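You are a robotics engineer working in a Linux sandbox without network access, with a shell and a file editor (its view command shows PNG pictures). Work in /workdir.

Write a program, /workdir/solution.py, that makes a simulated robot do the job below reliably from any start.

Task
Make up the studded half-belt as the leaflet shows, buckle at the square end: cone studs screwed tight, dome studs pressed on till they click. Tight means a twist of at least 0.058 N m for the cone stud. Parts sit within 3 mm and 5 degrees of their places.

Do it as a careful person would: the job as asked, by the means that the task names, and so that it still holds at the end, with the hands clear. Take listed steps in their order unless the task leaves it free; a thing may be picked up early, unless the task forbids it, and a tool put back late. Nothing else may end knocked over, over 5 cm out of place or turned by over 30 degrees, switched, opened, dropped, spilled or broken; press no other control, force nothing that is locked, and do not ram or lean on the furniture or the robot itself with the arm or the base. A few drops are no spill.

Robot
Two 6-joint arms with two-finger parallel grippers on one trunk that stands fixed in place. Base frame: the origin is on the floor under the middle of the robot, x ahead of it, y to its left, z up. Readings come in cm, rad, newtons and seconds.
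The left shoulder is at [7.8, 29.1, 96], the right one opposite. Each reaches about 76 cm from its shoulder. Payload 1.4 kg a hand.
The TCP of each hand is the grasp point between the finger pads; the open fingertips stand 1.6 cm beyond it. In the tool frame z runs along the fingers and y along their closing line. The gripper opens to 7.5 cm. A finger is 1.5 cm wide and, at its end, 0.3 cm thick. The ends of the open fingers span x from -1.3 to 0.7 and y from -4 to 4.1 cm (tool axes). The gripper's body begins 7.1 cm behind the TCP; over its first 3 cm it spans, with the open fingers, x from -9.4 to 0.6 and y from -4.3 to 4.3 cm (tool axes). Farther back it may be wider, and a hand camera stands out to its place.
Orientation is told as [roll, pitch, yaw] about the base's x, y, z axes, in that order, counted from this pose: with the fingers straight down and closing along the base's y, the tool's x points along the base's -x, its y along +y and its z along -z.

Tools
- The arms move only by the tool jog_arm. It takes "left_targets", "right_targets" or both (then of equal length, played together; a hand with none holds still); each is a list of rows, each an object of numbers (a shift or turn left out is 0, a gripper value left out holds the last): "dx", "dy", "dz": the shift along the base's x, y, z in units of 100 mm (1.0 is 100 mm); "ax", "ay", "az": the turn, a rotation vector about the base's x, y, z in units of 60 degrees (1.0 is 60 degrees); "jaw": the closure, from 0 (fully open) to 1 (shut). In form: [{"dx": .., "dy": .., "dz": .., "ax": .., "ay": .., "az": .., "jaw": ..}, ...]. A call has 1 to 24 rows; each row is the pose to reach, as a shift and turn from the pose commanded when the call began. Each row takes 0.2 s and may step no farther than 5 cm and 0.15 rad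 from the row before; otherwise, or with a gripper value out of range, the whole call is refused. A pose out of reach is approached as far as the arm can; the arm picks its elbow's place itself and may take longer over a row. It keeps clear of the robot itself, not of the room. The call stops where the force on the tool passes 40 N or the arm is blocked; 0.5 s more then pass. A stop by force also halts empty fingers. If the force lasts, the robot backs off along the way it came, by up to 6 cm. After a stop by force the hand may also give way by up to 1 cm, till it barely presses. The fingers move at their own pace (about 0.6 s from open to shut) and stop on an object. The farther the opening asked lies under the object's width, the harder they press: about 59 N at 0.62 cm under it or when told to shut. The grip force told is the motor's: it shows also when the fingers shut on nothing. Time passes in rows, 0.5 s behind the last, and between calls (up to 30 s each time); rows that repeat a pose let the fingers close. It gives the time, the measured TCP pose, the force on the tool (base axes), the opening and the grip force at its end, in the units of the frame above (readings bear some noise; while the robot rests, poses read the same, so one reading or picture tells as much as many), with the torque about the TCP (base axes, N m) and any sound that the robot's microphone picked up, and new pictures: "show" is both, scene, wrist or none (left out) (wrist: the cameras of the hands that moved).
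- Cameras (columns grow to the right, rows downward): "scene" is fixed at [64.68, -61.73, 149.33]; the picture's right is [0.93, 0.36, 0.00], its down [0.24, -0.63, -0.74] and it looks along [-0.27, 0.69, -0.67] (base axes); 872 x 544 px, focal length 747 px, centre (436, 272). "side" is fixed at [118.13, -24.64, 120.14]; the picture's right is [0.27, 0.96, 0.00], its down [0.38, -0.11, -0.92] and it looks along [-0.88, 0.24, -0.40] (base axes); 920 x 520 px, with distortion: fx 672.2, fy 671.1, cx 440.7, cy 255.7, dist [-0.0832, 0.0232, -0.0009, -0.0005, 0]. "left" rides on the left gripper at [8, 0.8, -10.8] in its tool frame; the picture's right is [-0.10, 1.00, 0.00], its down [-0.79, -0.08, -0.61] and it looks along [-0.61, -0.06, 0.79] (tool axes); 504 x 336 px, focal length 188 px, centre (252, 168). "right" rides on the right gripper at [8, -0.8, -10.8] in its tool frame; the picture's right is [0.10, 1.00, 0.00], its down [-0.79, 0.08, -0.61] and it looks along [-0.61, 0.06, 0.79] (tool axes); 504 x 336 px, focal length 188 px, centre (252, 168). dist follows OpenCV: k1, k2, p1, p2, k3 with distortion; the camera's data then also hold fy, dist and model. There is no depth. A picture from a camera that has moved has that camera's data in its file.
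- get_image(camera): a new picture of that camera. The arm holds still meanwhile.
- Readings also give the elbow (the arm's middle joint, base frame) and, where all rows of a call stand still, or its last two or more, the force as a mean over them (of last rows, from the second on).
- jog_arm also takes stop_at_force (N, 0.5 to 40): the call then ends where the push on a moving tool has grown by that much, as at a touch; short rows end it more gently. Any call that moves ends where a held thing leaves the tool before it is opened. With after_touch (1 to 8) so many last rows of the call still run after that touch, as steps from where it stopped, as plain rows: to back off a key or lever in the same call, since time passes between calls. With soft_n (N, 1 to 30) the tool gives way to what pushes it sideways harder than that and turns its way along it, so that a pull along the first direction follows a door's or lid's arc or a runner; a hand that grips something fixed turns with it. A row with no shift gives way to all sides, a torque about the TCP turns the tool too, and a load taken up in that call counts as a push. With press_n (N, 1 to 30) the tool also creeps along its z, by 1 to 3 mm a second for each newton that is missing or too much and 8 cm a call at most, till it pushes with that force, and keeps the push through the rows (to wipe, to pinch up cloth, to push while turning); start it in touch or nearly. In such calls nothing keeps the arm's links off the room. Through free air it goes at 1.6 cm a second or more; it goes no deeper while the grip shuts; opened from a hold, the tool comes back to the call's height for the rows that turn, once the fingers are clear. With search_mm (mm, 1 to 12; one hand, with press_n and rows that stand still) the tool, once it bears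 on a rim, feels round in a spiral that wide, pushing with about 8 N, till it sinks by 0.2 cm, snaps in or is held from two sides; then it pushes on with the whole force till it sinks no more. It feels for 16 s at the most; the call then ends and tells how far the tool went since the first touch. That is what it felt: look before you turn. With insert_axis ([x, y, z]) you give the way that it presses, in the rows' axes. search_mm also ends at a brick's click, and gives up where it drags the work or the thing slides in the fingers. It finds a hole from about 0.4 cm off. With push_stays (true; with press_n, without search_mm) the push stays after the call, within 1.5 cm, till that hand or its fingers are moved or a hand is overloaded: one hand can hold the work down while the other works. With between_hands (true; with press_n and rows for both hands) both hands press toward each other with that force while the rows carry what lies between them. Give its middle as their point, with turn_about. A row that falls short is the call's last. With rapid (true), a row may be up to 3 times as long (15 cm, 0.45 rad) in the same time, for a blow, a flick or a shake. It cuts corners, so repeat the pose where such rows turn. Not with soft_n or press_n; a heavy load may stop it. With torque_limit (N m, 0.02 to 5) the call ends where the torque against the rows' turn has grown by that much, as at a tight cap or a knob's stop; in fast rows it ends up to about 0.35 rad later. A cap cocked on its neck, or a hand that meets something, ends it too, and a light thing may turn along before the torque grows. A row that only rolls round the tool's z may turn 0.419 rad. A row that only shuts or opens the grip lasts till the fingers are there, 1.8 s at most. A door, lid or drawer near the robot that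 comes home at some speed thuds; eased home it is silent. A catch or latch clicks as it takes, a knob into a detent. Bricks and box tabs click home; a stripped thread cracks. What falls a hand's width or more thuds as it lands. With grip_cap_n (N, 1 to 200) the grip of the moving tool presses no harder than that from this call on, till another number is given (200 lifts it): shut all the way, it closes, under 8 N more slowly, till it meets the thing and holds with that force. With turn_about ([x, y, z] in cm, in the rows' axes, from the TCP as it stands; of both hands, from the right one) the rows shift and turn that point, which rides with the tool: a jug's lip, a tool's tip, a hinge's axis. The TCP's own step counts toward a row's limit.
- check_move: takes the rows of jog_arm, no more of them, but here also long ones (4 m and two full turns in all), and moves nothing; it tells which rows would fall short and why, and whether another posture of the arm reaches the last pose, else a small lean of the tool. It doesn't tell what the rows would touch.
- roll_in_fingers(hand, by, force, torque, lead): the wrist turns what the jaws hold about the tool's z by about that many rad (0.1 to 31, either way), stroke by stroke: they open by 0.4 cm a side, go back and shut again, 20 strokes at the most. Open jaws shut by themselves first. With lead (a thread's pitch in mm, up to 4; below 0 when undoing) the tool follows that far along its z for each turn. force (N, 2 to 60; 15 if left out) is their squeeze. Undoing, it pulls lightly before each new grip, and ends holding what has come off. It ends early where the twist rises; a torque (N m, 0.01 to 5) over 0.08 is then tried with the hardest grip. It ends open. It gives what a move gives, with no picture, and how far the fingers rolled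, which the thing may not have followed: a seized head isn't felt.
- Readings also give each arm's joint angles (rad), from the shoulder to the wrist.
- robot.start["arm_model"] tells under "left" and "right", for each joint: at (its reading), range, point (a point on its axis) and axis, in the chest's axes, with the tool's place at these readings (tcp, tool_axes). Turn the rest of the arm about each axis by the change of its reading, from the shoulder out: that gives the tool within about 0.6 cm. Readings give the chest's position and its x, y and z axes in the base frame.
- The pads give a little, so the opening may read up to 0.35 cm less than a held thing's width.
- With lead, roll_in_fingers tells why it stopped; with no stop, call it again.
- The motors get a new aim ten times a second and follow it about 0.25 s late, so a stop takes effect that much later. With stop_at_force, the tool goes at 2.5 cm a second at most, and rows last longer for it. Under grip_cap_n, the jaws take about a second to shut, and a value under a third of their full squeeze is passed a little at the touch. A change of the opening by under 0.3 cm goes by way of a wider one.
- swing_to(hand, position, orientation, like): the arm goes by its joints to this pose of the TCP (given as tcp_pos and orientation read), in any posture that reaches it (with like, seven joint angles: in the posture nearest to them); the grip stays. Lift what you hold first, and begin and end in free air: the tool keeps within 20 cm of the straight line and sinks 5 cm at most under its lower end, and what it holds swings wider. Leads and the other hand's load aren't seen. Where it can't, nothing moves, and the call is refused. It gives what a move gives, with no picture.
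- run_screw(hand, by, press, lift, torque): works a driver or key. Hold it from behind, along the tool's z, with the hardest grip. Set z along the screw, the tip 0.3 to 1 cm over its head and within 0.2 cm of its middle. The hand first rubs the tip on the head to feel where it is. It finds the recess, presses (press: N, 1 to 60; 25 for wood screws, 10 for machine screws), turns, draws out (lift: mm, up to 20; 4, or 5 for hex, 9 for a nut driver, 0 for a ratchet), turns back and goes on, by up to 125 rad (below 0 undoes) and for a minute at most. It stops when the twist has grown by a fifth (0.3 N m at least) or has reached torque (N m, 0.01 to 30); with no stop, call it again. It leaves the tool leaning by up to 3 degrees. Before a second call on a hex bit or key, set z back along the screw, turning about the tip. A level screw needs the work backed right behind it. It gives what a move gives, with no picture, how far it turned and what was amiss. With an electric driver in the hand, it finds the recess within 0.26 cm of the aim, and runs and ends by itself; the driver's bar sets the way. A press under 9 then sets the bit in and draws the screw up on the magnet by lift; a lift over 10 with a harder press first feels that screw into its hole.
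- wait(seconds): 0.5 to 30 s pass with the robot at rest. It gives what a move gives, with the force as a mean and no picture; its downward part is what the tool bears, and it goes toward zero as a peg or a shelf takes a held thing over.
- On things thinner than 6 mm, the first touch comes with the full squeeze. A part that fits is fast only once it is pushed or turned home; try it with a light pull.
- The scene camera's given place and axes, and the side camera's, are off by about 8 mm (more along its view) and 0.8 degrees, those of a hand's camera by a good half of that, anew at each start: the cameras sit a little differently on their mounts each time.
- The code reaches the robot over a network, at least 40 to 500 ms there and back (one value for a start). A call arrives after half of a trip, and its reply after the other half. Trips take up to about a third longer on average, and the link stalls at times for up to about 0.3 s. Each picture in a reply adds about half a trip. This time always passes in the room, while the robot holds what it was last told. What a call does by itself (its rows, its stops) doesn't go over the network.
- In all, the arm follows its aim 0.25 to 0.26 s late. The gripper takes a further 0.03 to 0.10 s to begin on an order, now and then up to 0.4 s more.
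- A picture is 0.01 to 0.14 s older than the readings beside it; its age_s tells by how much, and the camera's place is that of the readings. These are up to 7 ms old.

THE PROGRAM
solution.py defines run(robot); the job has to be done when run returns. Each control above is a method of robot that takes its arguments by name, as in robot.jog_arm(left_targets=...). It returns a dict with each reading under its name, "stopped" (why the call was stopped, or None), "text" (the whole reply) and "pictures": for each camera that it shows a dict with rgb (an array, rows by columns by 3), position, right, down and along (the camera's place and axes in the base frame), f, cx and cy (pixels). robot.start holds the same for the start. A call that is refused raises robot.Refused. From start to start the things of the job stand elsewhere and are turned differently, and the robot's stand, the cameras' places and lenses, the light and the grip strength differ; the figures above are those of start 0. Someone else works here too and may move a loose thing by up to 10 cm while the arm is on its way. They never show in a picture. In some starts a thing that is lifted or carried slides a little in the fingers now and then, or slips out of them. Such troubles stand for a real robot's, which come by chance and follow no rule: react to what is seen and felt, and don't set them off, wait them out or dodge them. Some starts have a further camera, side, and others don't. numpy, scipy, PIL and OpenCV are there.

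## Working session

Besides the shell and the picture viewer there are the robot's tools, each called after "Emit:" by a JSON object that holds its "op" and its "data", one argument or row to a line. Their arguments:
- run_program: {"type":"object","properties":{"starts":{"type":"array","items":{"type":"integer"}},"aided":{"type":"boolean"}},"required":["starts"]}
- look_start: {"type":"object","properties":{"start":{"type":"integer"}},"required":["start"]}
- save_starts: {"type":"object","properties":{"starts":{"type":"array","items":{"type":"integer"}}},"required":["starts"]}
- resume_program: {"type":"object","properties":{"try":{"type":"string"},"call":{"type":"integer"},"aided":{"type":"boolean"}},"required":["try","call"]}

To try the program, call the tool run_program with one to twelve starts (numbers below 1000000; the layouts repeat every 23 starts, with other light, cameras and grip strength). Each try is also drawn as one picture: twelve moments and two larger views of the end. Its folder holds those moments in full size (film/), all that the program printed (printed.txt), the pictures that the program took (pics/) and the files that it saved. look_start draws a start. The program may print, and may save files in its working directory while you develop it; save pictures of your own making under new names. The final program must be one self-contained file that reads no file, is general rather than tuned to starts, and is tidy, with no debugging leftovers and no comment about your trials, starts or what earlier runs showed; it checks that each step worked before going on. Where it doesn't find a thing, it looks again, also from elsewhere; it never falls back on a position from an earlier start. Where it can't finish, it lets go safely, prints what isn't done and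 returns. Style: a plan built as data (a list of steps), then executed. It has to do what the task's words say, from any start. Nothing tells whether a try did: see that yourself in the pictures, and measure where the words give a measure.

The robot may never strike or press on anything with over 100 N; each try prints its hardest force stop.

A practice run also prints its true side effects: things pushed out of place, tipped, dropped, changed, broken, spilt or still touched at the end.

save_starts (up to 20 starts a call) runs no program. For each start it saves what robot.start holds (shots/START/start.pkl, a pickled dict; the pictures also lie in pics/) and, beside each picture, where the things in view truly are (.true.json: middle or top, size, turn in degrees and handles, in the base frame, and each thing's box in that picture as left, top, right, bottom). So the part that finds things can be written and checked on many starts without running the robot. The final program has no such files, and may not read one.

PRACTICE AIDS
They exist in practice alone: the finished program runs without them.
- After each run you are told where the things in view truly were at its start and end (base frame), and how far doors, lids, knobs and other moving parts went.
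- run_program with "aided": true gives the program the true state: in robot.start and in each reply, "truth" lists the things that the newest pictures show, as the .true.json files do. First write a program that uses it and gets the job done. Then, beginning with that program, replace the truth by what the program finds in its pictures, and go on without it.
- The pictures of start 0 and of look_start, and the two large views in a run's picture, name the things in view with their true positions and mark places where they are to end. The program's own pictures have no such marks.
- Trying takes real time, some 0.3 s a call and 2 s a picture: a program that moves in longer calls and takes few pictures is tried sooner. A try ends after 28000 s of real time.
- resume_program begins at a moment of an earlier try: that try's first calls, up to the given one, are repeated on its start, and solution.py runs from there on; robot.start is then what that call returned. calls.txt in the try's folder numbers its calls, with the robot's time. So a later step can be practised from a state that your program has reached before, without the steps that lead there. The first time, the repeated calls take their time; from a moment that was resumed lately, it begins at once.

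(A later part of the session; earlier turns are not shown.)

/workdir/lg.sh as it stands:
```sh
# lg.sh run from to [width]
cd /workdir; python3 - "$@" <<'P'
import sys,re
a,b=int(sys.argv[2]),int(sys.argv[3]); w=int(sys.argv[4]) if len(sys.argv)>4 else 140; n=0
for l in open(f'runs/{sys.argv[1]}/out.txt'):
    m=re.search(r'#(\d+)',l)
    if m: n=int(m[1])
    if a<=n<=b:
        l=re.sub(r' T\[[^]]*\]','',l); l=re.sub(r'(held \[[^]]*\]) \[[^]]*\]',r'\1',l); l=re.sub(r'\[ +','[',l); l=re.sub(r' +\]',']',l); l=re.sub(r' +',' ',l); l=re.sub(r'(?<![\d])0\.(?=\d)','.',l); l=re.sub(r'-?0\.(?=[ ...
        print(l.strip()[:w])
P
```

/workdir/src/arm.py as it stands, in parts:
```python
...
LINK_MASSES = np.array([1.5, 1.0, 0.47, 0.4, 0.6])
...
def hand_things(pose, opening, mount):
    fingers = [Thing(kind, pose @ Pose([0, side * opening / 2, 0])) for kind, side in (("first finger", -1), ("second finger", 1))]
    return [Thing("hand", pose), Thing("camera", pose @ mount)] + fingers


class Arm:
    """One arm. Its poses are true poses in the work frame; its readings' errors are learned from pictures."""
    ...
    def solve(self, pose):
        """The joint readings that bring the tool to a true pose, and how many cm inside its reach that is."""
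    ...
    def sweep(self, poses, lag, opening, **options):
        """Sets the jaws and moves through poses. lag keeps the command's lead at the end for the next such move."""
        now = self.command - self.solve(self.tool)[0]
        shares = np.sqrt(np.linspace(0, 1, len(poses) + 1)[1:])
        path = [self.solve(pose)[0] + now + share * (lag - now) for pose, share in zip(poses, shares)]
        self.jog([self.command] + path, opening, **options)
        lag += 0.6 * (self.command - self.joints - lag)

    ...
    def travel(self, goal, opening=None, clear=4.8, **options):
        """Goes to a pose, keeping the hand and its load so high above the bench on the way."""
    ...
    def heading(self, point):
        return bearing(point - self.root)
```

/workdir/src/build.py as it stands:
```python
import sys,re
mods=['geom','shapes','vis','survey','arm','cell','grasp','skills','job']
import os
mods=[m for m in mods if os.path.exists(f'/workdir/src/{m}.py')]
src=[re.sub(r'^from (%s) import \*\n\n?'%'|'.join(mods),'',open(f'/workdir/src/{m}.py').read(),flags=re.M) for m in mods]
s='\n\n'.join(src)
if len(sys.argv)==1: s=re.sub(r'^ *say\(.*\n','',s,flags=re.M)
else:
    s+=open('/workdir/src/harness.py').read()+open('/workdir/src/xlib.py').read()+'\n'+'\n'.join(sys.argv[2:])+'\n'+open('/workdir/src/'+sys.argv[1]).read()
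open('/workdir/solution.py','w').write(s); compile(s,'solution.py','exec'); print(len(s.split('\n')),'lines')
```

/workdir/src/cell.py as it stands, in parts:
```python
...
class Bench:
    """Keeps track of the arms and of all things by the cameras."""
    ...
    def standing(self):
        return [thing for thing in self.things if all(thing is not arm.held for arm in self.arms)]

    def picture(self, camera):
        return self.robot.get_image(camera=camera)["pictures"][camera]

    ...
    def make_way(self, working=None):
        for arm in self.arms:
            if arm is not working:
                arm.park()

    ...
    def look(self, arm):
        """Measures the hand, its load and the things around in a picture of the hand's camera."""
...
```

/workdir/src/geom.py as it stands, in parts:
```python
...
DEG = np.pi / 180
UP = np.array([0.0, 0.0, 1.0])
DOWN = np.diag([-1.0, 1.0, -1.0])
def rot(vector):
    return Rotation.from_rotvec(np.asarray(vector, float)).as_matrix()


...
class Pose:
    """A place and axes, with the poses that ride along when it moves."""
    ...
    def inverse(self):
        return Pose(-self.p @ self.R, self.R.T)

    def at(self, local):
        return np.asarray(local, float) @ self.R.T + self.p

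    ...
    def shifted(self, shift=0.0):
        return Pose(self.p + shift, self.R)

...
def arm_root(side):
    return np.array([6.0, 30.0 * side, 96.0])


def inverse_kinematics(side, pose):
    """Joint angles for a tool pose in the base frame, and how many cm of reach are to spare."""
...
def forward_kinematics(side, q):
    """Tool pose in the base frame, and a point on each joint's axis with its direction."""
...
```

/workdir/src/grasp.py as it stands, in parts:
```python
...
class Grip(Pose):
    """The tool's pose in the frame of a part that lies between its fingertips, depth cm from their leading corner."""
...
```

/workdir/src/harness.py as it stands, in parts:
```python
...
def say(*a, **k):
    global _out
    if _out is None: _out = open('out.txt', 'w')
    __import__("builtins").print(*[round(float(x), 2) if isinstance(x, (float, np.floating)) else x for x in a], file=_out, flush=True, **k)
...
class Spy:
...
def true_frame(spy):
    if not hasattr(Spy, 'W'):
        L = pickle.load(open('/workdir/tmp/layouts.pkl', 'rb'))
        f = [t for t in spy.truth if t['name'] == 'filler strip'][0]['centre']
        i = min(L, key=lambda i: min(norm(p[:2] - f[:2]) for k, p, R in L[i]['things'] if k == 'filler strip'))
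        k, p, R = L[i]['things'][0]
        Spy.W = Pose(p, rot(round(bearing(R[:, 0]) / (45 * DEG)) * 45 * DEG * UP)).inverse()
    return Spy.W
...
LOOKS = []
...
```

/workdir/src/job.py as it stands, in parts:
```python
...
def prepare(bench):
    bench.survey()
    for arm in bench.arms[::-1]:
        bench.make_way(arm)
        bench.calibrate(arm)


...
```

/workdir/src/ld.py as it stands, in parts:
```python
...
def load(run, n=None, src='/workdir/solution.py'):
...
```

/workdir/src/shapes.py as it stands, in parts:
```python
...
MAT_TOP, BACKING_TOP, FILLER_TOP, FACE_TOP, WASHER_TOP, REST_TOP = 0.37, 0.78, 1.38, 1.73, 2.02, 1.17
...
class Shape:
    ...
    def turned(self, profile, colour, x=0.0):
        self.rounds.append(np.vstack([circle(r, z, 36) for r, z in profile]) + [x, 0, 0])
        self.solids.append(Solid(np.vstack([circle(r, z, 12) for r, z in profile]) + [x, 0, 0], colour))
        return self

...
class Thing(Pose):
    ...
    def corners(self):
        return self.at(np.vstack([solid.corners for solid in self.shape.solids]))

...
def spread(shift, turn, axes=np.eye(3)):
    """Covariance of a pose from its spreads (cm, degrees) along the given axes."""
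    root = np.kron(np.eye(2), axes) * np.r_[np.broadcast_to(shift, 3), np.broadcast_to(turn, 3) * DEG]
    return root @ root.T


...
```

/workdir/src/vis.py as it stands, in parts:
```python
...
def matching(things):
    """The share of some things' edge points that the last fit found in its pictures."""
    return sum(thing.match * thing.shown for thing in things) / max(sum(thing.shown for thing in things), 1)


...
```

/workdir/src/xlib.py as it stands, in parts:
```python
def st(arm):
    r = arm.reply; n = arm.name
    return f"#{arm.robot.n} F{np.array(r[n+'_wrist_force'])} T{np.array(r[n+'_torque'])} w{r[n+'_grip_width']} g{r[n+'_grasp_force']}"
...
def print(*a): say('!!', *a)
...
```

```bash
cd /workdir/src; export OPENBLAS_NUM_THREADS=1; cat > /tmp/a.py <<'P'
import sys; sys.path.insert(0,'/workdir/src')
from geom import *
import pickle
np.set_printoptions(precision=3, suppress=True, linewidth=200)
run,name,a,b=sys.argv[1],sys.argv[2],int(sys.argv[3]),int(sys.argv[4]); side=1 if name=='left' else -1
log,looks=pickle.load(open(f'/workdir/runs/{run}/log.pkl','rb'))
def rp(r): return Pose(r[name+'_tcp_pos'],Rotation.from_euler('xyz',r[name+'_orientation']).as_matrix()@DOWN)
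cmd=None
for n,nm,kw,r in log:
    if nm!='jog_arm': continue
    if name+'_targets' not in kw:
        if cmd is None: cmd=rp(r)
        continue
    if cmd is None: cmd=rp(r); continue
    w=kw[name+'_targets'][-1]
    cmd=Pose(cmd.p+10*np.array([w['dx'],w['dy'],w['dz']]),rot(np.array([w['ax'],w['ay'],w['az']])*np.pi/3)@cmd.R)
    if r['stopped']: cmd=rp(r)
    if a<=n<=b: print(n,(cmd-rp(r)),inverse_kinematics(side,cmd)[0],inverse_kinematics(side,cmd)[0]-np.delete(r[name+'_joint angles'],2), r[name+'_wrist_force'])
P
python /tmp/a.py 030_start30 left 236 248; python /tmp/a.py 030_start30 left 269 276;  python /tmp/a.py 030_start30 left 290 297; cp /tmp/a.py cmd.py
```

```text
236 [ 0.    -0.491  0.4   -0.005 -0.004  0.003] [0.525 1.069 0.93  0.532 1.585 0.049] [ 0.008  0.001 -0.018  0.01   0.004  0.009] [-2.4, 0.7, -2.0]
237 [ 0.117 -0.512 -0.048 -0.007 -0.005  0.001] [ 0.525  0.857  1.482 -0.091  1.582  0.036] [ 0.007  0.011 -0.014 -0.005  0.004  0.008] [-2.5, 1.4, 2.3]
238 [ 0.111 -0.507 -0.025 -0.005 -0.003  0.001] [ 0.525  0.914  1.496 -0.159  1.582  0.036] [ 0.007  0.01  -0.014 -0.     0.004  0.008] [1.5, 0.3, 1.5]
240 [-0.114 -0.382  0.042  0.006  0.     0.011] [0.679 1.274 0.689 0.744 2.322 1.097] [ 0.009  0.03  -0.063  0.051  0.011  0.02 ] [-7.2, 6.3, 1.3]
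241 [-1.34   0.524 -2.016  0.063  0.073  0.017] [ 0.371  1.267  0.706  0.724  0.841 -1.023] [ 0.01   0.03  -0.018  0.071  0.042  0.012] [-4.2, 2.0, 10.3]
242 [-0.301 -0.3   -0.266  0.006  0.01   0.005] [0.679 1.279 0.673 0.765 2.324 1.106] [ 0.007  0.028 -0.051  0.044  0.004  0.015] [-6.4, 6.7, 1.1]
243 [-2.306  0.859 -2.724  0.083  0.117  0.022] [ 0.377  1.301  0.655  0.788  0.864 -1.018] [ 0.012  0.032 -0.008  0.1    0.045  0.02 ] [2.2, 1.7, 11.5]
244 [-0.195 -0.371 -0.064  0.003  0.005  0.006] [0.679 1.313 0.588 0.809 2.324 1.112] [ 0.007  0.034 -0.07   0.053  0.006  0.018] [-6.2, 5.7, 1.9]
245 [-2.979  1.474 -3.396  0.11   0.154  0.03 ] [ 0.379  1.303  0.669  0.819  0.877 -1.012] [ 0.009  0.045 -0.02   0.147  0.058  0.021] [0.1, 1.3, 16.2]
246 [-0.549 -0.117 -0.549  0.021  0.021  0.005] [0.679 1.313 0.587 0.81  2.323 1.113] [ 0.009  0.041 -0.067  0.066  0.01   0.015] [-5.8, 5.3, 3.2]
247 [-3.666  2.029 -3.512  0.141  0.181  0.038] [ 0.378  1.31   0.671  0.856  0.89  -1.009] [ 0.01   0.036 -0.011  0.182  0.077  0.022] [4.6, -1.2, 15.5]
248 [-0.672 -0.168 -0.719  0.013  0.036 -0.002] [0.68  1.317 0.585 0.821 2.325 1.112] [ 0.006  0.041 -0.069  0.072 -0.009  0.011] [-4.2, 4.3, 4.5]
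269 [ 0.084 -0.547 -0.067 -0.003 -0.002 -0.001] [0.463 0.96  1.36  0.001 1.58  0.032] [ 0.009  0.011 -0.017  0.003  0.004  0.006] [-4.3, 2.5, 1.1]
271 [-0.019 -0.347  0.054  0.    -0.003  0.009] [0.595 1.258 0.695 0.714 2.226 0.991] [ 0.007  0.019 -0.04   0.028  0.009  0.015] [-8.8, 7.0, 1.3]
272 [-1.15   0.18  -1.335  0.035  0.058  0.007] [ 0.337  1.254  0.707  0.699  0.939 -0.92 ] [ 0.007  0.025 -0.026  0.062  0.019  0.007] [0.1, 0.5, 9.1]
273 [ 0.091 -0.391  0.006  0.001 -0.001  0.013] [0.593 1.255 0.698 0.718 2.226 0.997] [ 0.007  0.037 -0.075  0.051  0.011  0.021] [-8.1, 6.8, 1.7]
274 [-1.689  0.47  -1.698  0.05   0.087  0.011] [ 0.342  1.264  0.701  0.73   0.955 -0.915] [ 0.009  0.03  -0.03   0.091  0.025  0.01 ] [-4.0, 2.3, 8.9]
275 [-0.716 -1.538  0.409 -0.181  0.094  1.928] [0.595 1.283 0.635 0.754 2.224 1.009] [ 0.26   0.046 -0.117  0.112  1.289  1.934] [9.3, -2.2, -2.1]
276 [-3.038  0.901 -1.413  0.103  0.138  0.142] [ 0.342  1.268  0.699  0.762  0.963 -0.914] [ 0.028 -0.193  0.394 -0.137  0.12   0.163] [-33.3, 16.2, 10.5]
290 [-0.376 -0.03  -0.375 -0.025 -0.001  0.004] [ 0.454  0.909  1.478 -0.077  1.558  0.039] [-0.002 -0.007  0.042 -0.047 -0.013  0.018] [-1.8, 0.9, 1.3]
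292 [-0.866  0.161 -0.708 -0.004  0.002  0.007] [0.587 1.163 0.908 0.58  2.201 1.002] [ 0.006 -0.036  0.098 -0.054  0.002  0.018] [-5.0, 5.0, 2.5]
293 [-0.206  0.365 -0.808  0.005  0.008  0.009] [ 0.328  1.167  0.904  0.582  0.928 -0.918] [-0.004 -0.001  0.031 -0.022  0.005  0.004] [-9.5, 1.7, 1.5]
294 [-0.484  0.121 -0.48  -0.011 -0.013  0.011] [0.592 1.144 0.946 0.574 2.211 1.001] [ 0.004 -0.034  0.089 -0.063  0.003  0.017] [-6.0, 4.9, 0.7]
295 [-0.706  0.462 -1.129  0.012  0.033  0.008] [ 0.326  1.163  0.914  0.589  0.937 -0.925] [-0.002  0.006  0.024  0.003  0.003  0.005] [-6.9, 2.2, 4.3]
296 [-0.349  0.047 -0.157 -0.011 -0.022  0.014] [0.588 1.128 0.968 0.558 2.21  1.003] [ 0.005 -0.034  0.081 -0.06   0.011  0.019] [-7.2, 5.9, 0.3]
297 [-0.866  0.753 -1.353  0.028  0.044  0.013] [ 0.326  1.168  0.907  0.611  0.94  -0.928] [-0.004  0.007  0.02   0.019  0.015  0.004] [-6.1, 1.1, 5.7]
```

```bash
cd /workdir/src; cat > x6.py <<'P'
def run(robot):
    spy = Spy(robot); true_frame(spy); b = Bench(spy); prepare(b); arm = b.arms[0]
    grip = Grip([0, 0, 0.7], 1.37, 0.55, 46); c = np.array([6.94, 0.9, FACE_TOP + 0.3]); h = arm.heading(c)
    P = lambda a, dz=0: Pose(c + dz * UP, rot((h + a * DEG) * UP)) @ grip
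    try:
        for dz in (2.5, 0.6, 0):
            arm.travel(P(0, dz), 2.6, show='wrist'); b.look(arm); lags = np.tile(arm.command - arm.joints, (2, 1))
            for a0, a1, k in ((0, 60, 0), (60, -60, 1), (-60, 60, 0)):
                arm.sweep([P(a, dz) for a in np.linspace(a0, a1, 9)[1:]], lags[k], 2.6, rapid=True, show='wrist')
                say(dz, a1, 'off', arm.tool.p - P(a1, dz).p, arm.joints, arm.command - arm.joints, st(arm)); b.look(arm)
                if a1 == -60 and dz == 0: b.picture('scene')
            arm.sweep([P(a, dz + 0.5) for a in np.linspace(60, 0, 5)[1:]], lags[1], 2.6)
    except Exception: say(traceback.format_exc())
P
python build.py x6.py
```

```text
1728 lines
```

Emit:
{"op": "run_program", "data": {
  "starts": [30],
  "aided": true
}}

```text
start 30: the program ran to its end; ended at 97 s after 26 calls; force stops 0; side effects: none; picture: runs/031_start30/film.png
truly, at the start (base frame, cm): buckle tab middle [31.7, 8.3, 75.5], turned -69.0 degrees; ring tab middle [52.9, -11.6, 75.5], turned 137.0 degrees; filler strip middle [72.1, 5.1, 75.5], turned -53.0 degrees; face strap middle [57.5, 19.1, 75.4], turned -44.0 degrees; rosette washer middle [43.2, 3.8, 75.3], turned -48.0 degrees; rosette washer middle [47.0, -0.4, 75.3], turned -48.0 degrees; cone stud middle [36.9, -2.0, 75.0], turned 119.0 degrees; cone stud middle [39.2, -6.7, 75.0], turned -61.0 degrees; cone stud middle [44.0, -9.2, 75.0], turned -166.0 degrees; cone stud middle [51.7, -21.6, 75.0], turned -141.0 degrees; dome stud middle [40.7, 0.0, 74.6], turned -73.0 degrees; dome stud middle [43.0, -5.1, 74.6], turned -47.0 degrees; dome stud middle [59.9, -10.3, 74.6], turned -127.0 degrees; strap rest middle [31.8, 8.1, 74.6], turned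 -69.0 degrees; washer rest middle [45.1, 1.7, 74.6], turned -48.0 degrees; strap rest middle [52.8, -11.6, 74.6], turned -43.0 degrees
truly, at the end (base frame, cm): buckle tab middle [31.7, 8.3, 75.5], turned -69.0 degrees; ring tab middle [52.9, -11.6, 75.5], turned 137.0 degrees; filler strip middle [72.1, 5.1, 75.5], turned -53.0 degrees; face strap middle [57.5, 19.1, 75.4], turned -44.0 degrees; rosette washer middle [43.2, 3.8, 75.3], turned -48.0 degrees; rosette washer middle [47.0, -0.4, 75.3], turned -48.0 degrees; cone stud middle [36.9, -2.0, 75.0], turned 119.0 degrees; cone stud middle [39.2, -6.7, 75.0], turned -61.0 degrees; cone stud middle [44.0, -9.2, 75.0], turned -166.0 degrees; cone stud middle [51.7, -21.6, 75.0], turned -141.0 degrees; dome stud middle [40.7, 0.0, 74.6], turned -73.0 degrees; dome stud middle [43.0, -5.1, 74.6], turned -47.0 degrees; dome stud middle [59.9, -10.3, 74.6], turned -127.0 degrees; backing strap middle [52.7, 6.0, 75.6], turned -45.0 degrees; washer rest middle [45.1, 1.7, 74.6], turned -48.0 degrees; strap rest middle [52.8, -11.6, 74.6], turned -43.0 degrees
truly, parts that move: brown box lid flap turns from 90 (shut) to 0 (open) degrees: 0 at the start, 0 to 0 on the way, 0 at the end; brown box left lid wing turns from 90 (shut) to 0 (open) degrees: 0 at the start, 0 to 0 on the way, 0 at the end; brown box lid turns from 90 (shut) to 0 (open) degrees: 0 at the start, 0 to 0 on the way, 0 at the end
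```

```bash
cd /workdir; tail -24 runs/031_start30/out.txt | sed -E 's/ +/ /g' | cut -c1-170; ls runs/031_start30/pics | tail -3
```

```text
 look#10 l [-0.99 0.1 -0.51] 4.4 M0.95 
 look#10 l [0.21 0.1 0.09] 0.3 M0.95 
 look#10 l [ 0.08 0.03 -0.03] 0.2 M0.92 
 look#11 l [ 0.27 0.23 -0.01] 0.4 M0.90 
2.5 60 off [ 0.16 -0.04 -0.01] [0.67 1.2 0.72 0.78 2.31 1.09] [-0. -0. 0.01 0. 0. 0.01] #12 F[-5.2 4.8 0.7] T[-0.05 0.03 -0.04] w2.59 g0.0
 look#12 l [-0.87 -0.18 -0.9 ] 1.9 M0.89 
2.5 -60 off [0.39 0.16 0.27] [ 0.37 1.22 0.65 0.8 0.84 -1.02] [-0. 0. 0. 0.02 -0. -0.01] #13 F[-7.4 2.5 -0.4] T[ 0. -0.01 0.04] w2.59 g0.0
 look#13 l [-0.26 -1.12 -1.23] 3.9 M0.64 filler rest:0.2 dome stud:0.0
2.5 60 off [ 0.07 -0.1 -0.02] [0.67 1.2 0.69 0.79 2.3 1.08] [-0. 0. -0.01 0.01 0. 0.01] #14 F[-8.1 7.2 -0.4] T[-0.02 -0.03 -0.07] w2.59 g0.0
 look#14 l [-0.34 0.18 0.36] 0.9 M0.89 
 look#16 l [0.32 0.39 0.75] 1.1 M0.90 
0.6 60 off [ 0.18 -0.06 -0.09] [0.67 1.22 0.72 0.73 2.3 1.08] [-0. 0.01 -0.01 0.02 0. 0.01] #17 F[-6.5 6.1 0.6] T[-0.06 0.05 -0.04] w2.59 g0.0
 look#17 l [-0.16 0.03 0.21] 0.8 M0.92 
0.6 -60 off [0.46 0.21 0.45] [ 0.36 1.21 0.72 0.72 0.85 -1.04] [-0. 0. 0.01 0.01 -0.01 -0. ] #18 F[-10.1 3.6 0.6] T[ 0.02 -0.01 0.01] w2.59 g0.1
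 look#18 l [-1. -0.38 -0.5 ] 1.8 M0.92 
0.6 60 off [-0.05 0.03 -0.15] [0.66 1.24 0.68 0.76 2.3 1.08] [-0. 0.01 -0.02 0.02 0.01 0.01] #19 F[-6.1 5.7 0.3] T[-0.05 0.04 -0.04] w2.59 g0.1
 look#19 l [0.02 0.18 0.4 ] 0.6 M0.93 
 look#21 l [0.25 0.36 0.53] 0.8 M0.90 
0 60 off [ 0.07 -0.06 -0.3 ] [0.67 1.25 0.7 0.73 2.3 1.08] [-0. -0. 0. 0.01 -0. 0.01] #22 F[-5.3 4.1 -0.3] T[ 0.01 -0.02 -0.01] w2.59 g0.0
 look#22 l [0.12 0.04 0.4 ] 0.4 M0.93 
0 -60 off [ 0.21 -0.05 -0.11] [ 0.36 1.23 0.74 0.69 0.84 -1.04] [-0. -0.01 0.02 -0. -0. -0.01] #23 F[-9.1 1.8 -0.6] T[ 0.03 -0.05 0.07] w2.59 g0.1
 look#23 l [-0.64 -0.29 -0.22] 0.9 M0.92 
0 60 off [ 0.17 -0.01 0.07] [0.67 1.25 0.68 0.74 2.3 1.09] [-0. -0. 0. 0.01 0. 0. ] #25 F[-6.8 5.6 1.6] T[-0.02 0.04 -0.06] w2.59 g0.0
 look#25 l [-0. 0.21 0.28] 0.7 M0.92 
037_scene.png
038_left.json
038_left.png
```

```bash
cd /workdir/src; cat > x6.py <<'P'
def run(robot):
    spy = Spy(robot); true_frame(spy); b = Bench(spy); prepare(b); rng = np.random.default_rng(0)
    old = Arm.doubt; Arm.doubt = lambda s: old(s) + spread(0.5, 1.5)
    try:
        for arm in b.arms:
            b.make_way(arm); n = 0
            while n < 55:
                c = np.array([rng.uniform(-14, 12), rng.uniform(-12, 3), rng.uniform(7, 10)]); h = arm.heading(c)
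                P = Pose(c, rot((h + rng.uniform(-75, 75) * DEG) * UP)) @ Grip([0, 0, 0], 1.37, 0.55, rng.uniform(-20, 48), rng.uniform(-15, 15))
                if arm.solve(P)[1] < 0.8 or max(t.corners[:, 1].max() for t in hand_things(P, 2.6, arm.mount)) > 14: continue
                n += 1
                arm.travel(P, 2.6, clear=6, show='wrist')
                try: b.look(arm); LOOKS[-1] += (matching(b.standing()),)
                except Trouble: say('lost')
    except Exception: say(traceback.format_exc())
    pickle.dump((spy.log, LOOKS), open('log.pkl', 'wb'))
P
python build.py x6.py
```

```text
1731 lines
```

Emit:
{"op": "run_program", "data": {
  "starts": [30,44,26,36],
  "aided": true
}}

```text
start 30: the program ran to its end; ended at 647 s after 144 calls; force stops 0; side effects: none; picture: runs/032_start30/film.png
truly, at the start (base frame, cm): buckle tab middle [31.7, 8.3, 75.5], turned -69.0 degrees; ring tab middle [52.9, -11.6, 75.5], turned 137.0 degrees; filler strip middle [72.1, 5.1, 75.5], turned -53.0 degrees; face strap middle [57.5, 19.1, 75.4], turned -44.0 degrees; rosette washer middle [43.2, 3.8, 75.3], turned -48.0 degrees; rosette washer middle [47.0, -0.4, 75.3], turned -48.0 degrees; cone stud middle [36.9, -2.0, 75.0], turned 119.0 degrees; cone stud middle [39.2, -6.7, 75.0], turned -61.0 degrees; cone stud middle [44.0, -9.2, 75.0], turned -166.0 degrees; cone stud middle [51.7, -21.6, 75.0], turned -141.0 degrees; dome stud middle [40.7, 0.0, 74.6], turned -73.0 degrees; dome stud middle [43.0, -5.1, 74.6], turned -47.0 degrees; dome stud middle [59.9, -10.3, 74.6], turned -127.0 degrees; strap rest middle [31.8, 8.1, 74.6], turned -69.0 degrees; washer rest middle [45.1, 1.7, 74.6], turned -48.0 degrees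; strap rest middle [52.8, -11.6, 74.6], turned -43.0 degrees
truly, at the end (base frame, cm): buckle tab middle [31.7, 8.3, 75.5], turned -69.0 degrees; ring tab middle [52.9, -11.6, 75.5], turned 137.0 degrees; filler strip middle [72.1, 5.1, 75.5], turned -53.0 degrees; face strap middle [57.5, 19.1, 75.4], turned -44.0 degrees; rosette washer middle [43.2, 3.8, 75.3], turned -48.0 degrees; rosette washer middle [47.0, -0.4, 75.3], turned -48.0 degrees; cone stud middle [36.9, -2.0, 75.0], turned 119.0 degrees; cone stud middle [39.2, -6.7, 75.0], turned -61.0 degrees; cone stud middle [44.0, -9.2, 75.0], turned -166.0 degrees; cone stud middle [51.7, -21.6, 75.0], turned -141.0 degrees; dome stud middle [40.7, 0.0, 74.6], turned -73.0 degrees; dome stud middle [43.0, -5.1, 74.6], turned -47.0 degrees; dome stud middle [59.9, -10.3, 74.6], turned -127.0 degrees; strap rest middle [31.8, 8.1, 74.6], turned -69.0 degrees; washer rest middle [45.1, 1.7, 74.6], turned -48.0 degrees; backing strap middle [52.7, 6.0, 75.6], turned -45.0 degrees
truly, parts that move: brown box lid flap turns from 90 (shut) to 0 (open) degrees: 0 at the start, 0 to 0 on the way, 0 at the end; brown box left lid wing turns from 90 (shut) to 0 (open) degrees: 0 at the start, 0 to 0 on the way, 0 at the end; brown box lid turns from 90 (shut) to 0 (open) degrees: 0 at the start, 0 to 0 on the way, 0 at the end

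start 44: the program ran to its end; ended at 616 s after 145 calls; force stops 0; side effects: none; picture: runs/032_start44/film.png
truly, at the start (base frame, cm): buckle tab middle [34.2, 8.5, 75.5], turned -42.0 degrees; ring tab middle [60.0, -20.1, 75.5], turned 132.0 degrees; filler strip middle [70.6, 3.2, 75.5], turned -44.0 degrees; face strap middle [58.9, 20.8, 75.4], turned -38.0 degrees; rosette washer middle [48.2, -1.4, 75.3], turned -40.0 degrees; rosette washer middle [52.4, -5.1, 75.3], turned -40.0 degrees; cone stud middle [42.6, 2.8, 75.0], turned 166.0 degrees; cone stud middle [40.4, -7.1, 75.0], turned 2.0 degrees; cone stud middle [46.9, -12.7, 75.0], turned -49.0 degrees; cone stud middle [51.9, -14.8, 75.0], turned 164.0 degrees; dome stud middle [39.1, -0.9, 74.6], turned 60.0 degrees; dome stud middle [45.6, -8.4, 74.6], turned 83.0 degrees; dome stud middle [58.2, -10.9, 74.6], turned 135.0 degrees; strap rest middle [34.3, 8.4, 74.6], turned -42.0 degrees; brown box lid flap middle [25.3, 30.5, 74.1], turned to 0.0 degrees (shut 90.0, open 0.0); strap rest middle [58.9, 20.8, 74.6], turned -38.0 degrees
truly, at the end (base frame, cm): buckle tab middle [34.2, 8.5, 75.5], turned -42.0 degrees; ring tab middle [60.0, -20.1, 75.5], turned 132.0 degrees; filler strip middle [70.6, 3.2, 75.5], turned -44.0 degrees; face strap middle [58.9, 20.8, 75.4], turned -38.0 degrees; rosette washer middle [48.2, -1.4, 75.3], turned -40.0 degrees; rosette washer middle [52.4, -5.1, 75.3], turned -40.0 degrees; cone stud middle [42.6, 2.8, 75.0], turned 166.0 degrees; cone stud middle [40.4, -7.1, 75.0], turned 2.0 degrees; cone stud middle [46.9, -12.7, 75.0], turned -49.0 degrees; cone stud middle [51.9, -14.8, 75.0], turned 164.0 degrees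; dome stud middle [39.1, -0.9, 74.6], turned 60.0 degrees; dome stud middle [45.6, -8.4, 74.6], turned 83.0 degrees; dome stud middle [58.2, -10.9, 74.6], turned 135.0 degrees; backing strap middle [56.2, 2.5, 75.6], turned -45.0 degrees; washer rest middle [50.3, -3.3, 74.6], turned -40.0 degrees; strap rest middle [58.9, 20.8, 74.6], turned -38.0 degrees
truly, parts that move: brown box lid flap turns from 90 (shut) to 0 (open) degrees: 0 at the start, 0 to 0 on the way, 0 at the end; brown box left lid wing turns from 90 (shut) to 0 (open) degrees: 0 at the start, 0 to 0 on the way, 0 at the end; brown box lid turns from 90 (shut) to 0 (open) degrees: 0 at the start, 0 to 0 on the way, 0 at the end

start 26: the program ran to its end; ended at 695 s after 150 calls; force stops 0; side effects: none; picture: runs/032_start26/film.png
truly, at the start (base frame, cm): buckle tab middle [36.9, 17.9, 75.5], turned -91.0 degrees; ring tab middle [41.2, -22.5, 75.5], turned 90.0 degrees; filler strip middle [64.5, -15.9, 75.5], turned -87.0 degrees; face strap middle [62.9, 10.6, 75.4], turned -93.0 degrees; rosette washer middle [43.5, -2.9, 75.3], turned -97.0 degrees; rosette washer middle [42.9, -8.5, 75.3], turned -97.0 degrees; cone stud middle [37.6, 4.1, 75.0], turned -137.0 degrees; cone stud middle [33.9, -12.2, 75.0], turned 58.0 degrees; cone stud middle [35.5, -15.6, 75.0], turned -58.0 degrees; cone stud middle [34.1, 1.6, 75.0], turned 23.0 degrees; dome stud middle [41.7, 6.3, 74.6], turned 159.0 degrees; dome stud middle [38.6, -6.2, 74.6], turned -92.0 degrees; dome stud middle [42.3, -14.3, 74.6], turned -112.0 degrees; washer rest middle [43.2, -5.7, 74.6], turned -97.0 degrees; strap rest middle [41.2, -22.4, 74.6], turned -90.0 degrees; strap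 rest middle [36.9, 17.8, 74.6], turned -91.0 degrees
truly, at the end (base frame, cm): buckle tab middle [36.9, 17.9, 75.5], turned -91.0 degrees; ring tab middle [41.2, -22.5, 75.5], turned 90.0 degrees; filler strip middle [64.5, -15.9, 75.5], turned -87.0 degrees; face strap middle [62.9, 10.6, 75.4], turned -93.0 degrees; rosette washer middle [43.5, -2.9, 75.3], turned -97.0 degrees; rosette washer middle [42.9, -8.5, 75.3], turned -97.0 degrees; cone stud middle [37.6, 4.1, 75.0], turned -137.0 degrees; cone stud middle [33.9, -12.2, 75.0], turned 58.0 degrees; cone stud middle [35.5, -15.6, 75.0], turned -58.0 degrees; cone stud middle [34.1, 1.6, 75.0], turned 23.0 degrees; dome stud middle [41.7, 6.3, 74.6], turned 159.0 degrees; dome stud middle [38.6, -6.2, 74.6], turned -92.0 degrees; dome stud middle [42.3, -14.3, 74.6], turned -112.0 degrees; washer rest middle [43.2, -5.7, 74.6], turned -97.0 degrees; strap rest middle [41.2, -22.4, 74.6], turned -90.0 degrees; backing strap middle [51.5, -3.0, 75.6], turned -90.0 degrees
truly, parts that move: brown box right lid wing turns from 90 (shut) to 0 (open) degrees: 0 at the start, 0 to 0 on the way, 0 at the end; brown box right back ear turns from 90 (shut) to 0 (open) degrees: 0 at the start, 0 to 0 on the way, 0 at the end; brown box lid flap turns from 90 (shut) to 0 (open) degrees: 0 at the start, 0 to 0 on the way, 0 at the end

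start 36: the program ran to its end; ended at 666 s after 151 calls; force stops 0; side effects: none; picture: runs/032_start36/film.png
truly, at the start (base frame, cm): buckle tab middle [32.6, 5.3, 75.5], turned -58.0 degrees; ring tab middle [54.9, -22.0, 75.5], turned 140.0 degrees; filler strip middle [74.1, -7.3, 75.5], turned -28.0 degrees; face strap middle [56.2, 12.4, 75.4], turned -51.0 degrees; rosette washer middle [45.5, -6.9, 75.3], turned -37.0 degrees; rosette washer middle [49.9, -10.3, 75.3], turned -37.0 degrees; cone stud middle [25.4, 1.5, 75.0], turned 84.0 degrees; cone stud middle [35.2, -6.1, 75.0], turned 11.0 degrees; cone stud middle [37.7, -12.7, 75.0], turned -90.0 degrees; cone stud middle [51.5, -27.6, 75.0], turned -18.0 degrees; dome stud middle [39.7, -5.5, 74.6], turned -16.0 degrees; dome stud middle [41.4, -10.8, 74.6], turned -20.0 degrees; dome stud middle [49.2, -15.7, 74.6], turned -56.0 degrees; strap rest middle [32.7, 5.2, 74.6], turned -58.0 degrees; brown box lid flap middle [21.8, 27.0, 74.1], turned to 0.0 degrees (shut 90.0, open 0.0); backing strap middle [52.7, -1.0, 75.6], turned -45.0 degrees
truly, at the end (base frame, cm): buckle tab middle [32.6, 5.3, 75.5], turned -58.0 degrees; ring tab middle [54.9, -22.0, 75.5], turned 140.0 degrees; filler strip middle [74.1, -7.3, 75.5], turned -28.0 degrees; face strap middle [56.2, 12.4, 75.4], turned -51.0 degrees; rosette washer middle [45.5, -6.9, 75.3], turned -37.0 degrees; rosette washer middle [49.9, -10.3, 75.3], turned -37.0 degrees; cone stud middle [25.4, 1.5, 75.0], turned 84.0 degrees; cone stud middle [35.2, -6.1, 75.0], turned 11.0 degrees; cone stud middle [37.7, -12.7, 75.0], turned -90.0 degrees; cone stud middle [51.5, -27.6, 75.0], turned -18.0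 degrees; dome stud middle [39.7, -5.5, 74.6], turned -16.0 degrees; dome stud middle [41.4, -10.8, 74.6], turned -20.0 degrees; dome stud middle [49.2, -15.7, 74.6], turned -56.0 degrees; backing strap middle [52.7, -1.0, 75.6], turned -45.0 degrees; washer rest middle [47.7, -8.6, 74.6], turned -37.0 degrees; strap rest middle [56.2, 12.4, 74.6], turned -51.0 degrees
truly, parts that move: brown box lid flap turns from 90 (shut) to 0 (open) degrees: 0 at the start, 0 to 0 on the way, 0 at the end; brown box left lid wing turns from 90 (shut) to 0 (open) degrees: 0 at the start, 0 to 0 on the way, 0 at the end; brown box left back ear turns from 90 (shut) to 0 (open) degrees: 0 at the start, 0 to 0 on the way, 0 at the end; brown box lid turns from 90 (shut) to 0 (open) degrees: 0 at the start, 0 to 0 on the way, 0 at the end
```

```bash
cd /workdir/src; export OPENBLAS_NUM_THREADS=1; grep -c -E "lost|Trace" ../runs/032*/out.txt; cat > fit2.py <<'P'
from arm import *
import pickle,glob,sys
from scipy.optimize import least_squares
np.set_printoptions(precision=3, suppress=True, linewidth=200)
def load_of(side,q):
    pose, points, axes = forward_kinematics(side, q)
    centres = np.vstack([(points[1:4] + points[2:5]) / 2, points[5] + np.outer([3.5, 8.0], pose.R[:, 2])])
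    moments = np.cross(centres - points[:, None], -0.0981 * UP) * LINK_MASSES[:, None]
    return np.triu(np.einsum("jlk,jk->jl", moments, axes), -1).sum(1)
def data():
  for d in sorted(glob.glob('/workdir/runs/032_*')):
    looks=pickle.load(open(d+'/log.pkl','rb'))[1]
    for name,side in (('left',1),('right',-1)):
        L=[l for l in looks if l[1]==name and (len(l)==11 or l[11]>0.75)]
        yield d[-2:]+name[0],side,np.array([l[2] for l in L]),[Pose(l[9],l[10]).inverse()@Pose(l[6],l[7]) for l in L]
if __name__=='__main__':
    import matplotlib; matplotlib.use('Agg'); import matplotlib.pyplot as plt
P
python -c "import matplotlib" ; cat > /tmp/a.py <<'P'
import sys; sys.path.insert(0,'/workdir/src')
from fit2 import *
def feats(kind,side,q):
    l=load_of(side,q); F=[np.ones(6)]
    if 'l' in kind: F.append(l)
    if 's' in kind: F.append(q-[0,1,1.3,0.5,1.57,0])
    if 'b' in kind: F.append(np.tanh(l/0.05)*[0,0,0,1,1,0])
    if '1' in kind: F+= [np.sin(q),np.cos(q)]
    if '2' in kind: F+= [np.sin(2*q),np.cos(2*q)]
    if '3' in kind: F+= [np.sin(3*q),np.cos(3*q)]
    return np.hstack([np.diag(f) for f in F])
def fit(kind,side,Q,P):
    T=np.array([feats(kind,side,q) for q in Q]); x=np.zeros(T.shape[2]+6); W=np.r_[np.ones(3),np.full(3,20.)]/0.1
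    pr=np.r_[np.full(T.shape[2],0.1),[2.5]*3,[0.03]*3]
    for it in range(4):
        A,r=[],[]; base=Pose().turned(x[-3:],arm_root(side)).shifted(x[-6:-3])
        for q,t,p in zip(Q,T,P):
            pose,pts,ax=forward_kinematics(side,q+t@x[:-6]); pose,pts,ax=base@pose,base.at(pts),ax@base.R.T
            bb=np.eye(6); bb[:3,3:]=np.cross(np.eye(3),pose.p-pts[0]).T
            A.append(W[:,None]*np.hstack([np.hstack([np.cross(ax,pose.p-pts),ax]).T@t,bb])); r.append(W*(p-pose))
        A=np.vstack(A); r=np.concatenate(r); x=x+np.linalg.solve(A.T@A+np.diag(pr**-2.),A.T@r-x/pr**2)
    r=r.reshape(-1,6)/W
    return x,r
if __name__=='__main__':
  for n,side,Q,P in data():
    out=[]
    for kind in ('','l','ls','lb','l1','1','l2','l12','l123','l12b'):
        x,r=fit(kind,side,Q,P); out.append(f"{kind}:{np.sqrt((r[:,:3]**2).sum(1).mean()):.2f}/{np.sqrt((r[:,3:]**2).sum(1).mean())/DEG:.2f}")
    print(n,len(Q),*out)
P
python /tmp/a.py
```

```text
../runs/032_start26/out.txt:0
../runs/032_start30/out.txt:0
../runs/032_start36/out.txt:0
../runs/032_start44/out.txt:0
26l 58 :0.10/0.26 l:0.07/0.23 ls:0.07/0.22 lb:0.07/0.22 l1:0.06/0.22 1:0.07/0.22 l2:0.06/0.22 l12:0.06/0.22 l123:0.06/0.21 l12b:0.06/0.21
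26r 52 :0.14/0.25 l:0.09/0.22 ls:0.08/0.21 lb:0.08/0.22 l1:0.08/0.20 1:0.08/0.20 l2:0.08/0.20 l12:0.08/0.20 l123:0.07/0.20 l12b:0.07/0.20
30l 58 :0.15/0.27 l:0.11/0.18 ls:0.10/0.17 lb:0.11/0.18 l1:0.09/0.17 1:0.09/0.18 l2:0.09/0.18 l12:0.07/0.17 l123:0.07/0.17 l12b:0.07/0.17
30r 58 :0.13/0.35 l:0.10/0.37 ls:0.10/0.35 lb:0.10/0.37 l1:0.10/0.34 1:0.10/0.35 l2:0.10/0.35 l12:0.10/0.34 l123:0.10/0.34 l12b:0.10/0.34
36l 58 :0.16/0.22 l:0.10/0.23 ls:0.09/0.21 lb:0.10/0.23 l1:0.08/0.21 1:0.10/0.23 l2:0.08/0.21 l12:0.08/0.20 l123:0.08/0.20 l12b:0.08/0.20
36r 58 :0.09/0.22 l:0.07/0.21 ls:0.07/0.21 lb:0.07/0.21 l1:0.07/0.21 1:0.07/0.21 l2:0.07/0.21 l12:0.07/0.20 l123:0.07/0.20 l12b:0.07/0.20
44l 58 :0.13/0.26 l:0.09/0.28 ls:0.09/0.25 lb:0.09/0.28 l1:0.09/0.24 1:0.10/0.25 l2:0.09/0.25 l12:0.09/0.24 l123:0.09/0.24 l12b:0.09/0.24
44r 58 :0.12/0.21 l:0.08/0.19 ls:0.07/0.18 lb:0.08/0.19 l1:0.07/0.18 1:0.07/0.19 l2:0.07/0.18 l12:0.07/0.18 l123:0.07/0.18 l12b:0.07/0.17Traceback (most recent call last):
  File "<string>", line 1, in <module>
    import matplotlib
ModuleNotFoundError: No module named 'matplotlib'
```

```bash
cd /workdir/src; export OPENBLAS_NUM_THREADS=1; sed -i '/^if __name__/,$d' fit2.py; sed -n '3,/^    return x,r/p' /tmp/a.py >> fit2.py; cat > /tmp/b.py <<'P'
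import sys; sys.path.insert(0,'/workdir/src')
from fit2 import *
for n,side,Q,P in data():
    x,r=fit('l',side,Q,P); print(n,x)
    if n=='30l': X=x; print('   range',Q.min(0),Q.max(0))
looks=pickle.load(open('/workdir/runs/030_start30/log.pkl','rb'))[1]
for l in looks:
    if l[1]=='left' and (l[0]<12 or 225<l[0]<300):
        base=Pose(l[9],l[10])@Pose().turned(X[-3:],arm_root(1)).shifted(X[-6:-3])
        p=base@forward_kinematics(1,l[2]+feats('l',1,l[2])@X[:-6])[0]
        print(l[0],l[2].round(2),Pose(l[6],l[7])-p, l[8][12:18].round(2))
P
python /tmp/b.py; grep -h look ../runs/032_start30/out.txt | head -20 | cut -c1-60
```

```text
26l [-0.001 -0.01  -0.001 -0.03   0.018  0.052  0.     0.001 -0.002  0.009  0.007  0.    -1.505  1.446 -1.861 -0.002 -0.007  0.   ]
26r [-0.     0.01   0.006 -0.013 -0.023 -0.048  0.     0.001  0.001  0.009  0.019  0.    -0.182  1.207 -1.604 -0.002 -0.027 -0.   ]
30l [-0.009  0.003 -0.012  0.08  -0.011 -0.022  0.     0.001 -0.     0.01   0.008 -0.     0.662 -0.217 -0.734  0.001 -0.011  0.001]
   range [ 0.193  0.139  0.647 -0.153  0.871 -1.327] [0.748 1.191 2.356 1.276 2.313 1.465]
30r [ 0.01  -0.002  0.012 -0.025  0.033 -0.027  0.     0.001 -0.001  0.008  0.006 -0.    -1.178 -0.093 -0.332  0.001 -0.023  0.001]
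36l [-0.005  0.018 -0.014 -0.005 -0.002  0.014  0.     0.     0.005  0.005  0.018  0.    -0.815  1.797  0.829 -0.002 -0.013  0.   ]
36r [-0.001 -0.01   0.008 -0.046 -0.004 -0.023  0.     0.001 -0.002  0.007  0.008 -0.    -2.039  1.508  0.28   0.001 -0.01  -0.   ]
44l [-0.009  0.017 -0.012 -0.069 -0.023  0.004  0.     0.     0.003  0.005  0.003  0.    -3.219 -0.341  0.778 -0.003 -0.022  0.001]
44r [ 0.008  0.006  0.005 -0.01   0.026  0.017  0.     0.001  0.     0.008  0.019 -0.    -1.594 -0.766  0.7    0.003 -0.015  0.001]
10 [0.49 0.46 1.46 1.04 1.57 0.  ] [ 0.147  0.012 -0.071 -0.002  0.002  0.   ] [ 0.21  0.64  1.08 -0.    0.01 -0.  ]
10 [0.5  0.69 1.27 1.23 1.75 0.62] [ 0.105  0.039 -0.033 -0.001 -0.     0.   ] [0.64 0.64 0.65 0.   0.01 0.  ]
10 [ 0.42  0.51  1.53  0.98  1.27 -0.63] [ 0.061 -0.017 -0.038  0.001  0.001  0.002] [0.72 0.31 0.52 0.   0.01 0.  ]
11 [ 0.76  0.46  2.03  0.42  1.5  -0.43] [-0.025 -0.027  0.01  -0.004  0.001 -0.001] [ 0.81  0.25 -0.27  0.01  0.01  0.  ]
226 [0.52 1.08 0.98 0.47 1.58 0.04] [ 0.02   0.006  0.099 -0.    -0.002  0.   ] [ 0.55  0.18 -0.28  0.01 -0.01  0.  ]
232 [0.52 1.1  0.99 0.45 1.58 0.04] [ 0.041  0.042  0.274  0.002 -0.005  0.001] [ 0.55  0.18 -0.28  0.01 -0.01  0.  ]
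236 [0.52 1.07 0.95 0.52 1.58 0.04] [ 0.033 -0.031 -0.054  0.    -0.002 -0.   ] [ 0.56  0.18 -0.27  0.01 -0.01  0.  ]
237 [ 0.52  0.85  1.49 -0.08  1.58  0.03] [ 0.054 -0.003  0.163  0.002 -0.004 -0.   ] [ 0.54  0.19 -0.27  0.01 -0.01  0.  ]
239 [ 0.52  0.9   1.51 -0.16  1.58  0.03] [ 0.087  0.031  0.126  0.001 -0.004 -0.003] [ 0.54  0.2  -0.3   0.01 -0.01  0.  ]
242 [0.67 1.25 0.73 0.72 2.32 1.09] [-0.49  -0.183 -0.581 -0.004  0.019 -0.006] [ 0.49  0.12 -0.24  0.01 -0.01  0.  ]
252 [0.67 1.29 0.64 0.77 2.35 1.1 ] [-0.845 -0.289 -1.021  0.001  0.036 -0.004] [ 0.47  0.08 -0.23  0.01 -0.01  0.01]
268 [0.45 0.89 1.35 0.07 1.58 0.03] [ 0.065 -0.066  0.116  0.002 -0.004  0.001] [ 0.45  0.09 -0.24  0.01 -0.01  0.01]
270 [ 0.45  0.95  1.38 -0.    1.58  0.03] [ 0.051 -0.002  0.089  0.001 -0.004  0.002] [ 0.46  0.1  -0.25  0.01 -0.01  0.01]
273 [0.59 1.22 0.77 0.67 2.22 0.98] [-0.311 -0.089 -0.249 -0.001  0.009 -0.003] [ 0.45  0.07 -0.24  0.01 -0.01  0.01]
288 [0.46 0.92 1.28 0.14 1.59 0.01] [ 0.054 -0.029  0.092  0.002 -0.003  0.   ] [ 0.44  0.08 -0.24  0.01 -0.01  0.01]
291 [ 0.46  0.92  1.44 -0.03  1.57  0.02] [ 0.09  -0.104  0.128  0.001 -0.002 -0.002] [ 0.45  0.08 -0.24  0.01 -0.01  0.01]
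294 [0.59 1.18 0.86 0.64 2.21 0.98] [-0.257 -0.243 -0.294  0.002  0.011 -0.005] [ 0.44  0.06 -0.23  0.01 -0.01  0.01]
298 [0.57 1.04 1.13 0.37 2.12 0.78] [ 0.047 -0.149  0.085  0.001 -0.003 -0.01 ] [ 0.43  0.08 -0.24  0.01 -0.01  0.  ]
  look#6 r [-0.44 -0.58  0.01] 3.7 M0.87 
  look#6 r [ 0.08  0.03 -0.1 ] 0.3 M0.92 
  look#6 r [-0.15 -0.03  0.03] 0.5 M0.89 
  look#10 l [-0.98  0.13 -0.55] 4.5 M0.94 
  look#10 l [0.21 0.04 0.17] 0.3 M0.95 
  look#10 l [0.11 0.06 0.02] 0.3 M0.93 
  look#11 l [ 0.03  0.12 -0.1 ] 0.2 M0.92 
  look#13 l [ 0.12 -0.   -0.02] 0.3 M0.91 
  look#15 l [-0.17  0.02 -0.02] 0.3 M0.89 
  look#16 l [ 0.15 -0.05  0.03] 0.1 M0.93 
  look#17 l [-0.18 -0.09 -0.1 ] 0.3 M0.93 
  look#18 l [ 0.02 -0.01 -0.02] 0.1 M0.93 
  look#19 l [ 0.06 -0.03 -0.06] 0.1 M0.89 
  look#20 l [-0.03  0.08  0.04] 0.3 M0.95 
  look#21 l [-0.1  -0.05  0.03] 0.2 M0.90 
  look#22 l [ 0.04 -0.1   0.03] 0.1 M0.93 
  look#23 l [ 0.1  -0.02 -0.02] 0.3 M0.93 
  look#25 l [-0.05  0.02 -0.03] 0.2 M0.94 
  look#27 l [ 0.09 -0.    0.08] 0.1 M0.94 
  look#28 l [-0.17  0.09 -0.02] 0.2 M0.94 
```

```bash
cd /workdir/src; export OPENBLAS_NUM_THREADS=1; python cmd.py 030_start23 left 179 182; python cmd.py 030_start37 right 198 201; python cmd.py 030_start41 right 269 272; python - <<'P'
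import json,glob
for r in ('031_start30',):
    print([json.load(open(f)).get('age_s') for f in sorted(glob.glob(f'/workdir/runs/{r}/pics/*left.json'))])
P
python cmd.py 030_start44 left 100 106;  python cmd.py 030_start44 right 100 106; sh ../lg.sh 030_start44 95 110 170
```

```text
179 [ 0.072  0.074 -0.015  0.001  0.     0.009] [0.646 1.272 0.708 0.777 2.265 1.004] [-0.002  0.012 -0.023  0.02   0.003  0.009] [4.8, -3.0, -0.8]
180 [ 0.012 -0.197  0.06  -0.007  0.007 -0.001] [ 0.358  1.243  0.773  0.714  0.868 -0.884] [-0.     0.011 -0.023  0.014 -0.008  0.004] [-8.4, 1.7, 0.7]
181 [ 0.098  0.096 -0.062  0.     0.     0.009] [0.646 1.271 0.711 0.778 2.266 1.005] [-0.002  0.013 -0.022  0.017  0.002  0.008] [-7.5, 7.3, 2.2]
182 [-0.041 -0.168  0.067 -0.007  0.003 -0.001] [ 0.358  1.247  0.765  0.721  0.862 -0.887] [-0.     0.003 -0.003 -0.003 -0.007  0.005] [-10.7, 2.7, -0.6]
198 [-0.127 -0.015 -0.117  0.001 -0.     0.002] [ 0.203  1.224  0.812  0.693  0.827 -0.922] [-0.001 -0.005  0.013 -0.007 -0.002 -0.002] [4.1, 0.4, -0.4]
199 [ 0.025  0.166 -0.019  0.003 -0.004 -0.003] [0.502 1.301 0.646 0.845 2.264 1.083] [ 0.001  0.004 -0.007  0.002  0.     0.006] [-9.1, -7.2, 1.1]
200 [-0.142  0.044 -0.042  0.006  0.001  0.002] [ 0.203  1.218  0.823  0.688  0.83  -0.921] [ 0.001 -0.007  0.017 -0.01  -0.006  0.001] [-8.6, -0.6, 0.5]
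201 [ 0.     0.119  0.044 -0.    -0.001 -0.001] [0.508 1.288 0.67  0.836 2.267 1.097] [ 0.002  0.003 -0.009  0.007  0.003  0.004] [-9.0, -7.6, 0.0]
269 [ 0.057  0.033 -0.097  0.009  0.006 -0.006] [ 0.204  1.277  0.699  0.788  0.819 -1.088] [-0.002  0.005 -0.004 -0.004 -0.008  0.01 ] [-9.1, -0.4, 1.1]
270 [ 0.243 -0.027  0.147 -0.001 -0.012 -0.01 ] [0.513 1.27  0.711 0.778 2.305 1.033] [ 0.     0.008 -0.019  0.005  0.01   0.008] [-6.7, -5.1, 0.7]
271 [-0.035 -0.051 -0.046  0.006  0.003 -0.004] [ 0.204  1.283  0.692  0.794  0.818 -1.091] [-0.002 -0.003  0.013 -0.012 -0.006  0.007] [-9.8, -1.1, 2.0]
272 [ 0.276 -0.103  0.201 -0.006 -0.015 -0.018] [0.517 1.255 0.741 0.761 2.307 1.038] [-0.     0.012 -0.029  0.016  0.017  0.015] [-8.6, -5.9, -0.8]
[0.024, 0.033, 0.022, 0.026, 0.019, 0.034, 0.019, 0.042, 0.031, 0.043, 0.045, 0.038, 0.017, 0.028, 0.037, 0.034]
101 [ 0.309  0.06  -0.035 -0.007 -0.005  0.005] [ 0.128  1.038  1.184  0.517  1.327 -0.476] [-0.003  0.008 -0.01  -0.003 -0.005  0.004] [-0.6, 0.2, 1.3]
102 [ 0.431  0.05   0.219 -0.007 -0.008  0.005] [ 0.128  1.016  1.175  0.547  1.327 -0.476] [-0.003  0.005 -0.017  0.002 -0.005  0.004] [1.9, -0.3, -2.0]
103 [ 0.479  0.057 -0.017 -0.006 -0.009  0.009] [ 0.387  1.334  0.485  0.885  1.385 -0.352] [-0.004  0.02  -0.037  0.005  0.001  0.006] [-8.1, 2.7, 0.9]
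104 [ 0.405  0.167 -0.158 -0.01  -0.006  0.009] [ 0.47   1.188  0.771  0.728  1.425 -0.272] [-0.008  0.005  0.    -0.016 -0.004  0.006] [-0.8, 0.9, 2.1]
105 [ 0.482  0.039  0.115 -0.012 -0.008  0.008] [ 0.469  1.179  0.829  0.684  1.421 -0.271] [-0.007  0.008 -0.016 -0.005 -0.007  0.003] [1.6, -0.7, 1.5]
106 [ 0.412 -0.073  0.027 -0.011 -0.009  0.007] [ 0.471  1.181  0.815  0.693  1.42  -0.271] [-0.004  0.008 -0.014 -0.007 -0.004  0.005] [1.6, -0.4, 0.3]
#95 r [-.09 -.02 -.17] .2 M.88
seat ring tab .79 [-.02 .05 .06] .4 strap [.12 -.03 0] .06 [[.02 .01 -.04] foot .8 tilt 0 yaw 135.0]
== face strap .0 #95 t=178.5 real=166
take Grip left cost .8 pitch 30 roll 0 at [0 0 .35] from [-11.62 14.86 1.17] to [.12 -.03 2.53] spare 5.8 2.3
#98 l [.1 .04 .14] .2 M.85
#100 l [-.01 -.02 -.02] .1 M.84
got #102 F[1.9 -.3 -2.] w3.95 g23.7
#103 l [-.44 -.19 -.08] .1 M.94 held [0 0 -.01] m=.87 [[-.03 .06 .03] foot 3.8 tilt 0 yaw -45.0]
#104 l [.25 .18 .08] .1 M.94 held [0 0 -.01] m=.90 [[.01 .07 -.06] foot 4.1 tilt 0 yaw -45.0]
#108 l [-.01 -.02 .01] .0 M.93 held [0 0 0] m=.93 [[-.05 .03 .04] foot 3.2 tilt 0 yaw -45.0]
```

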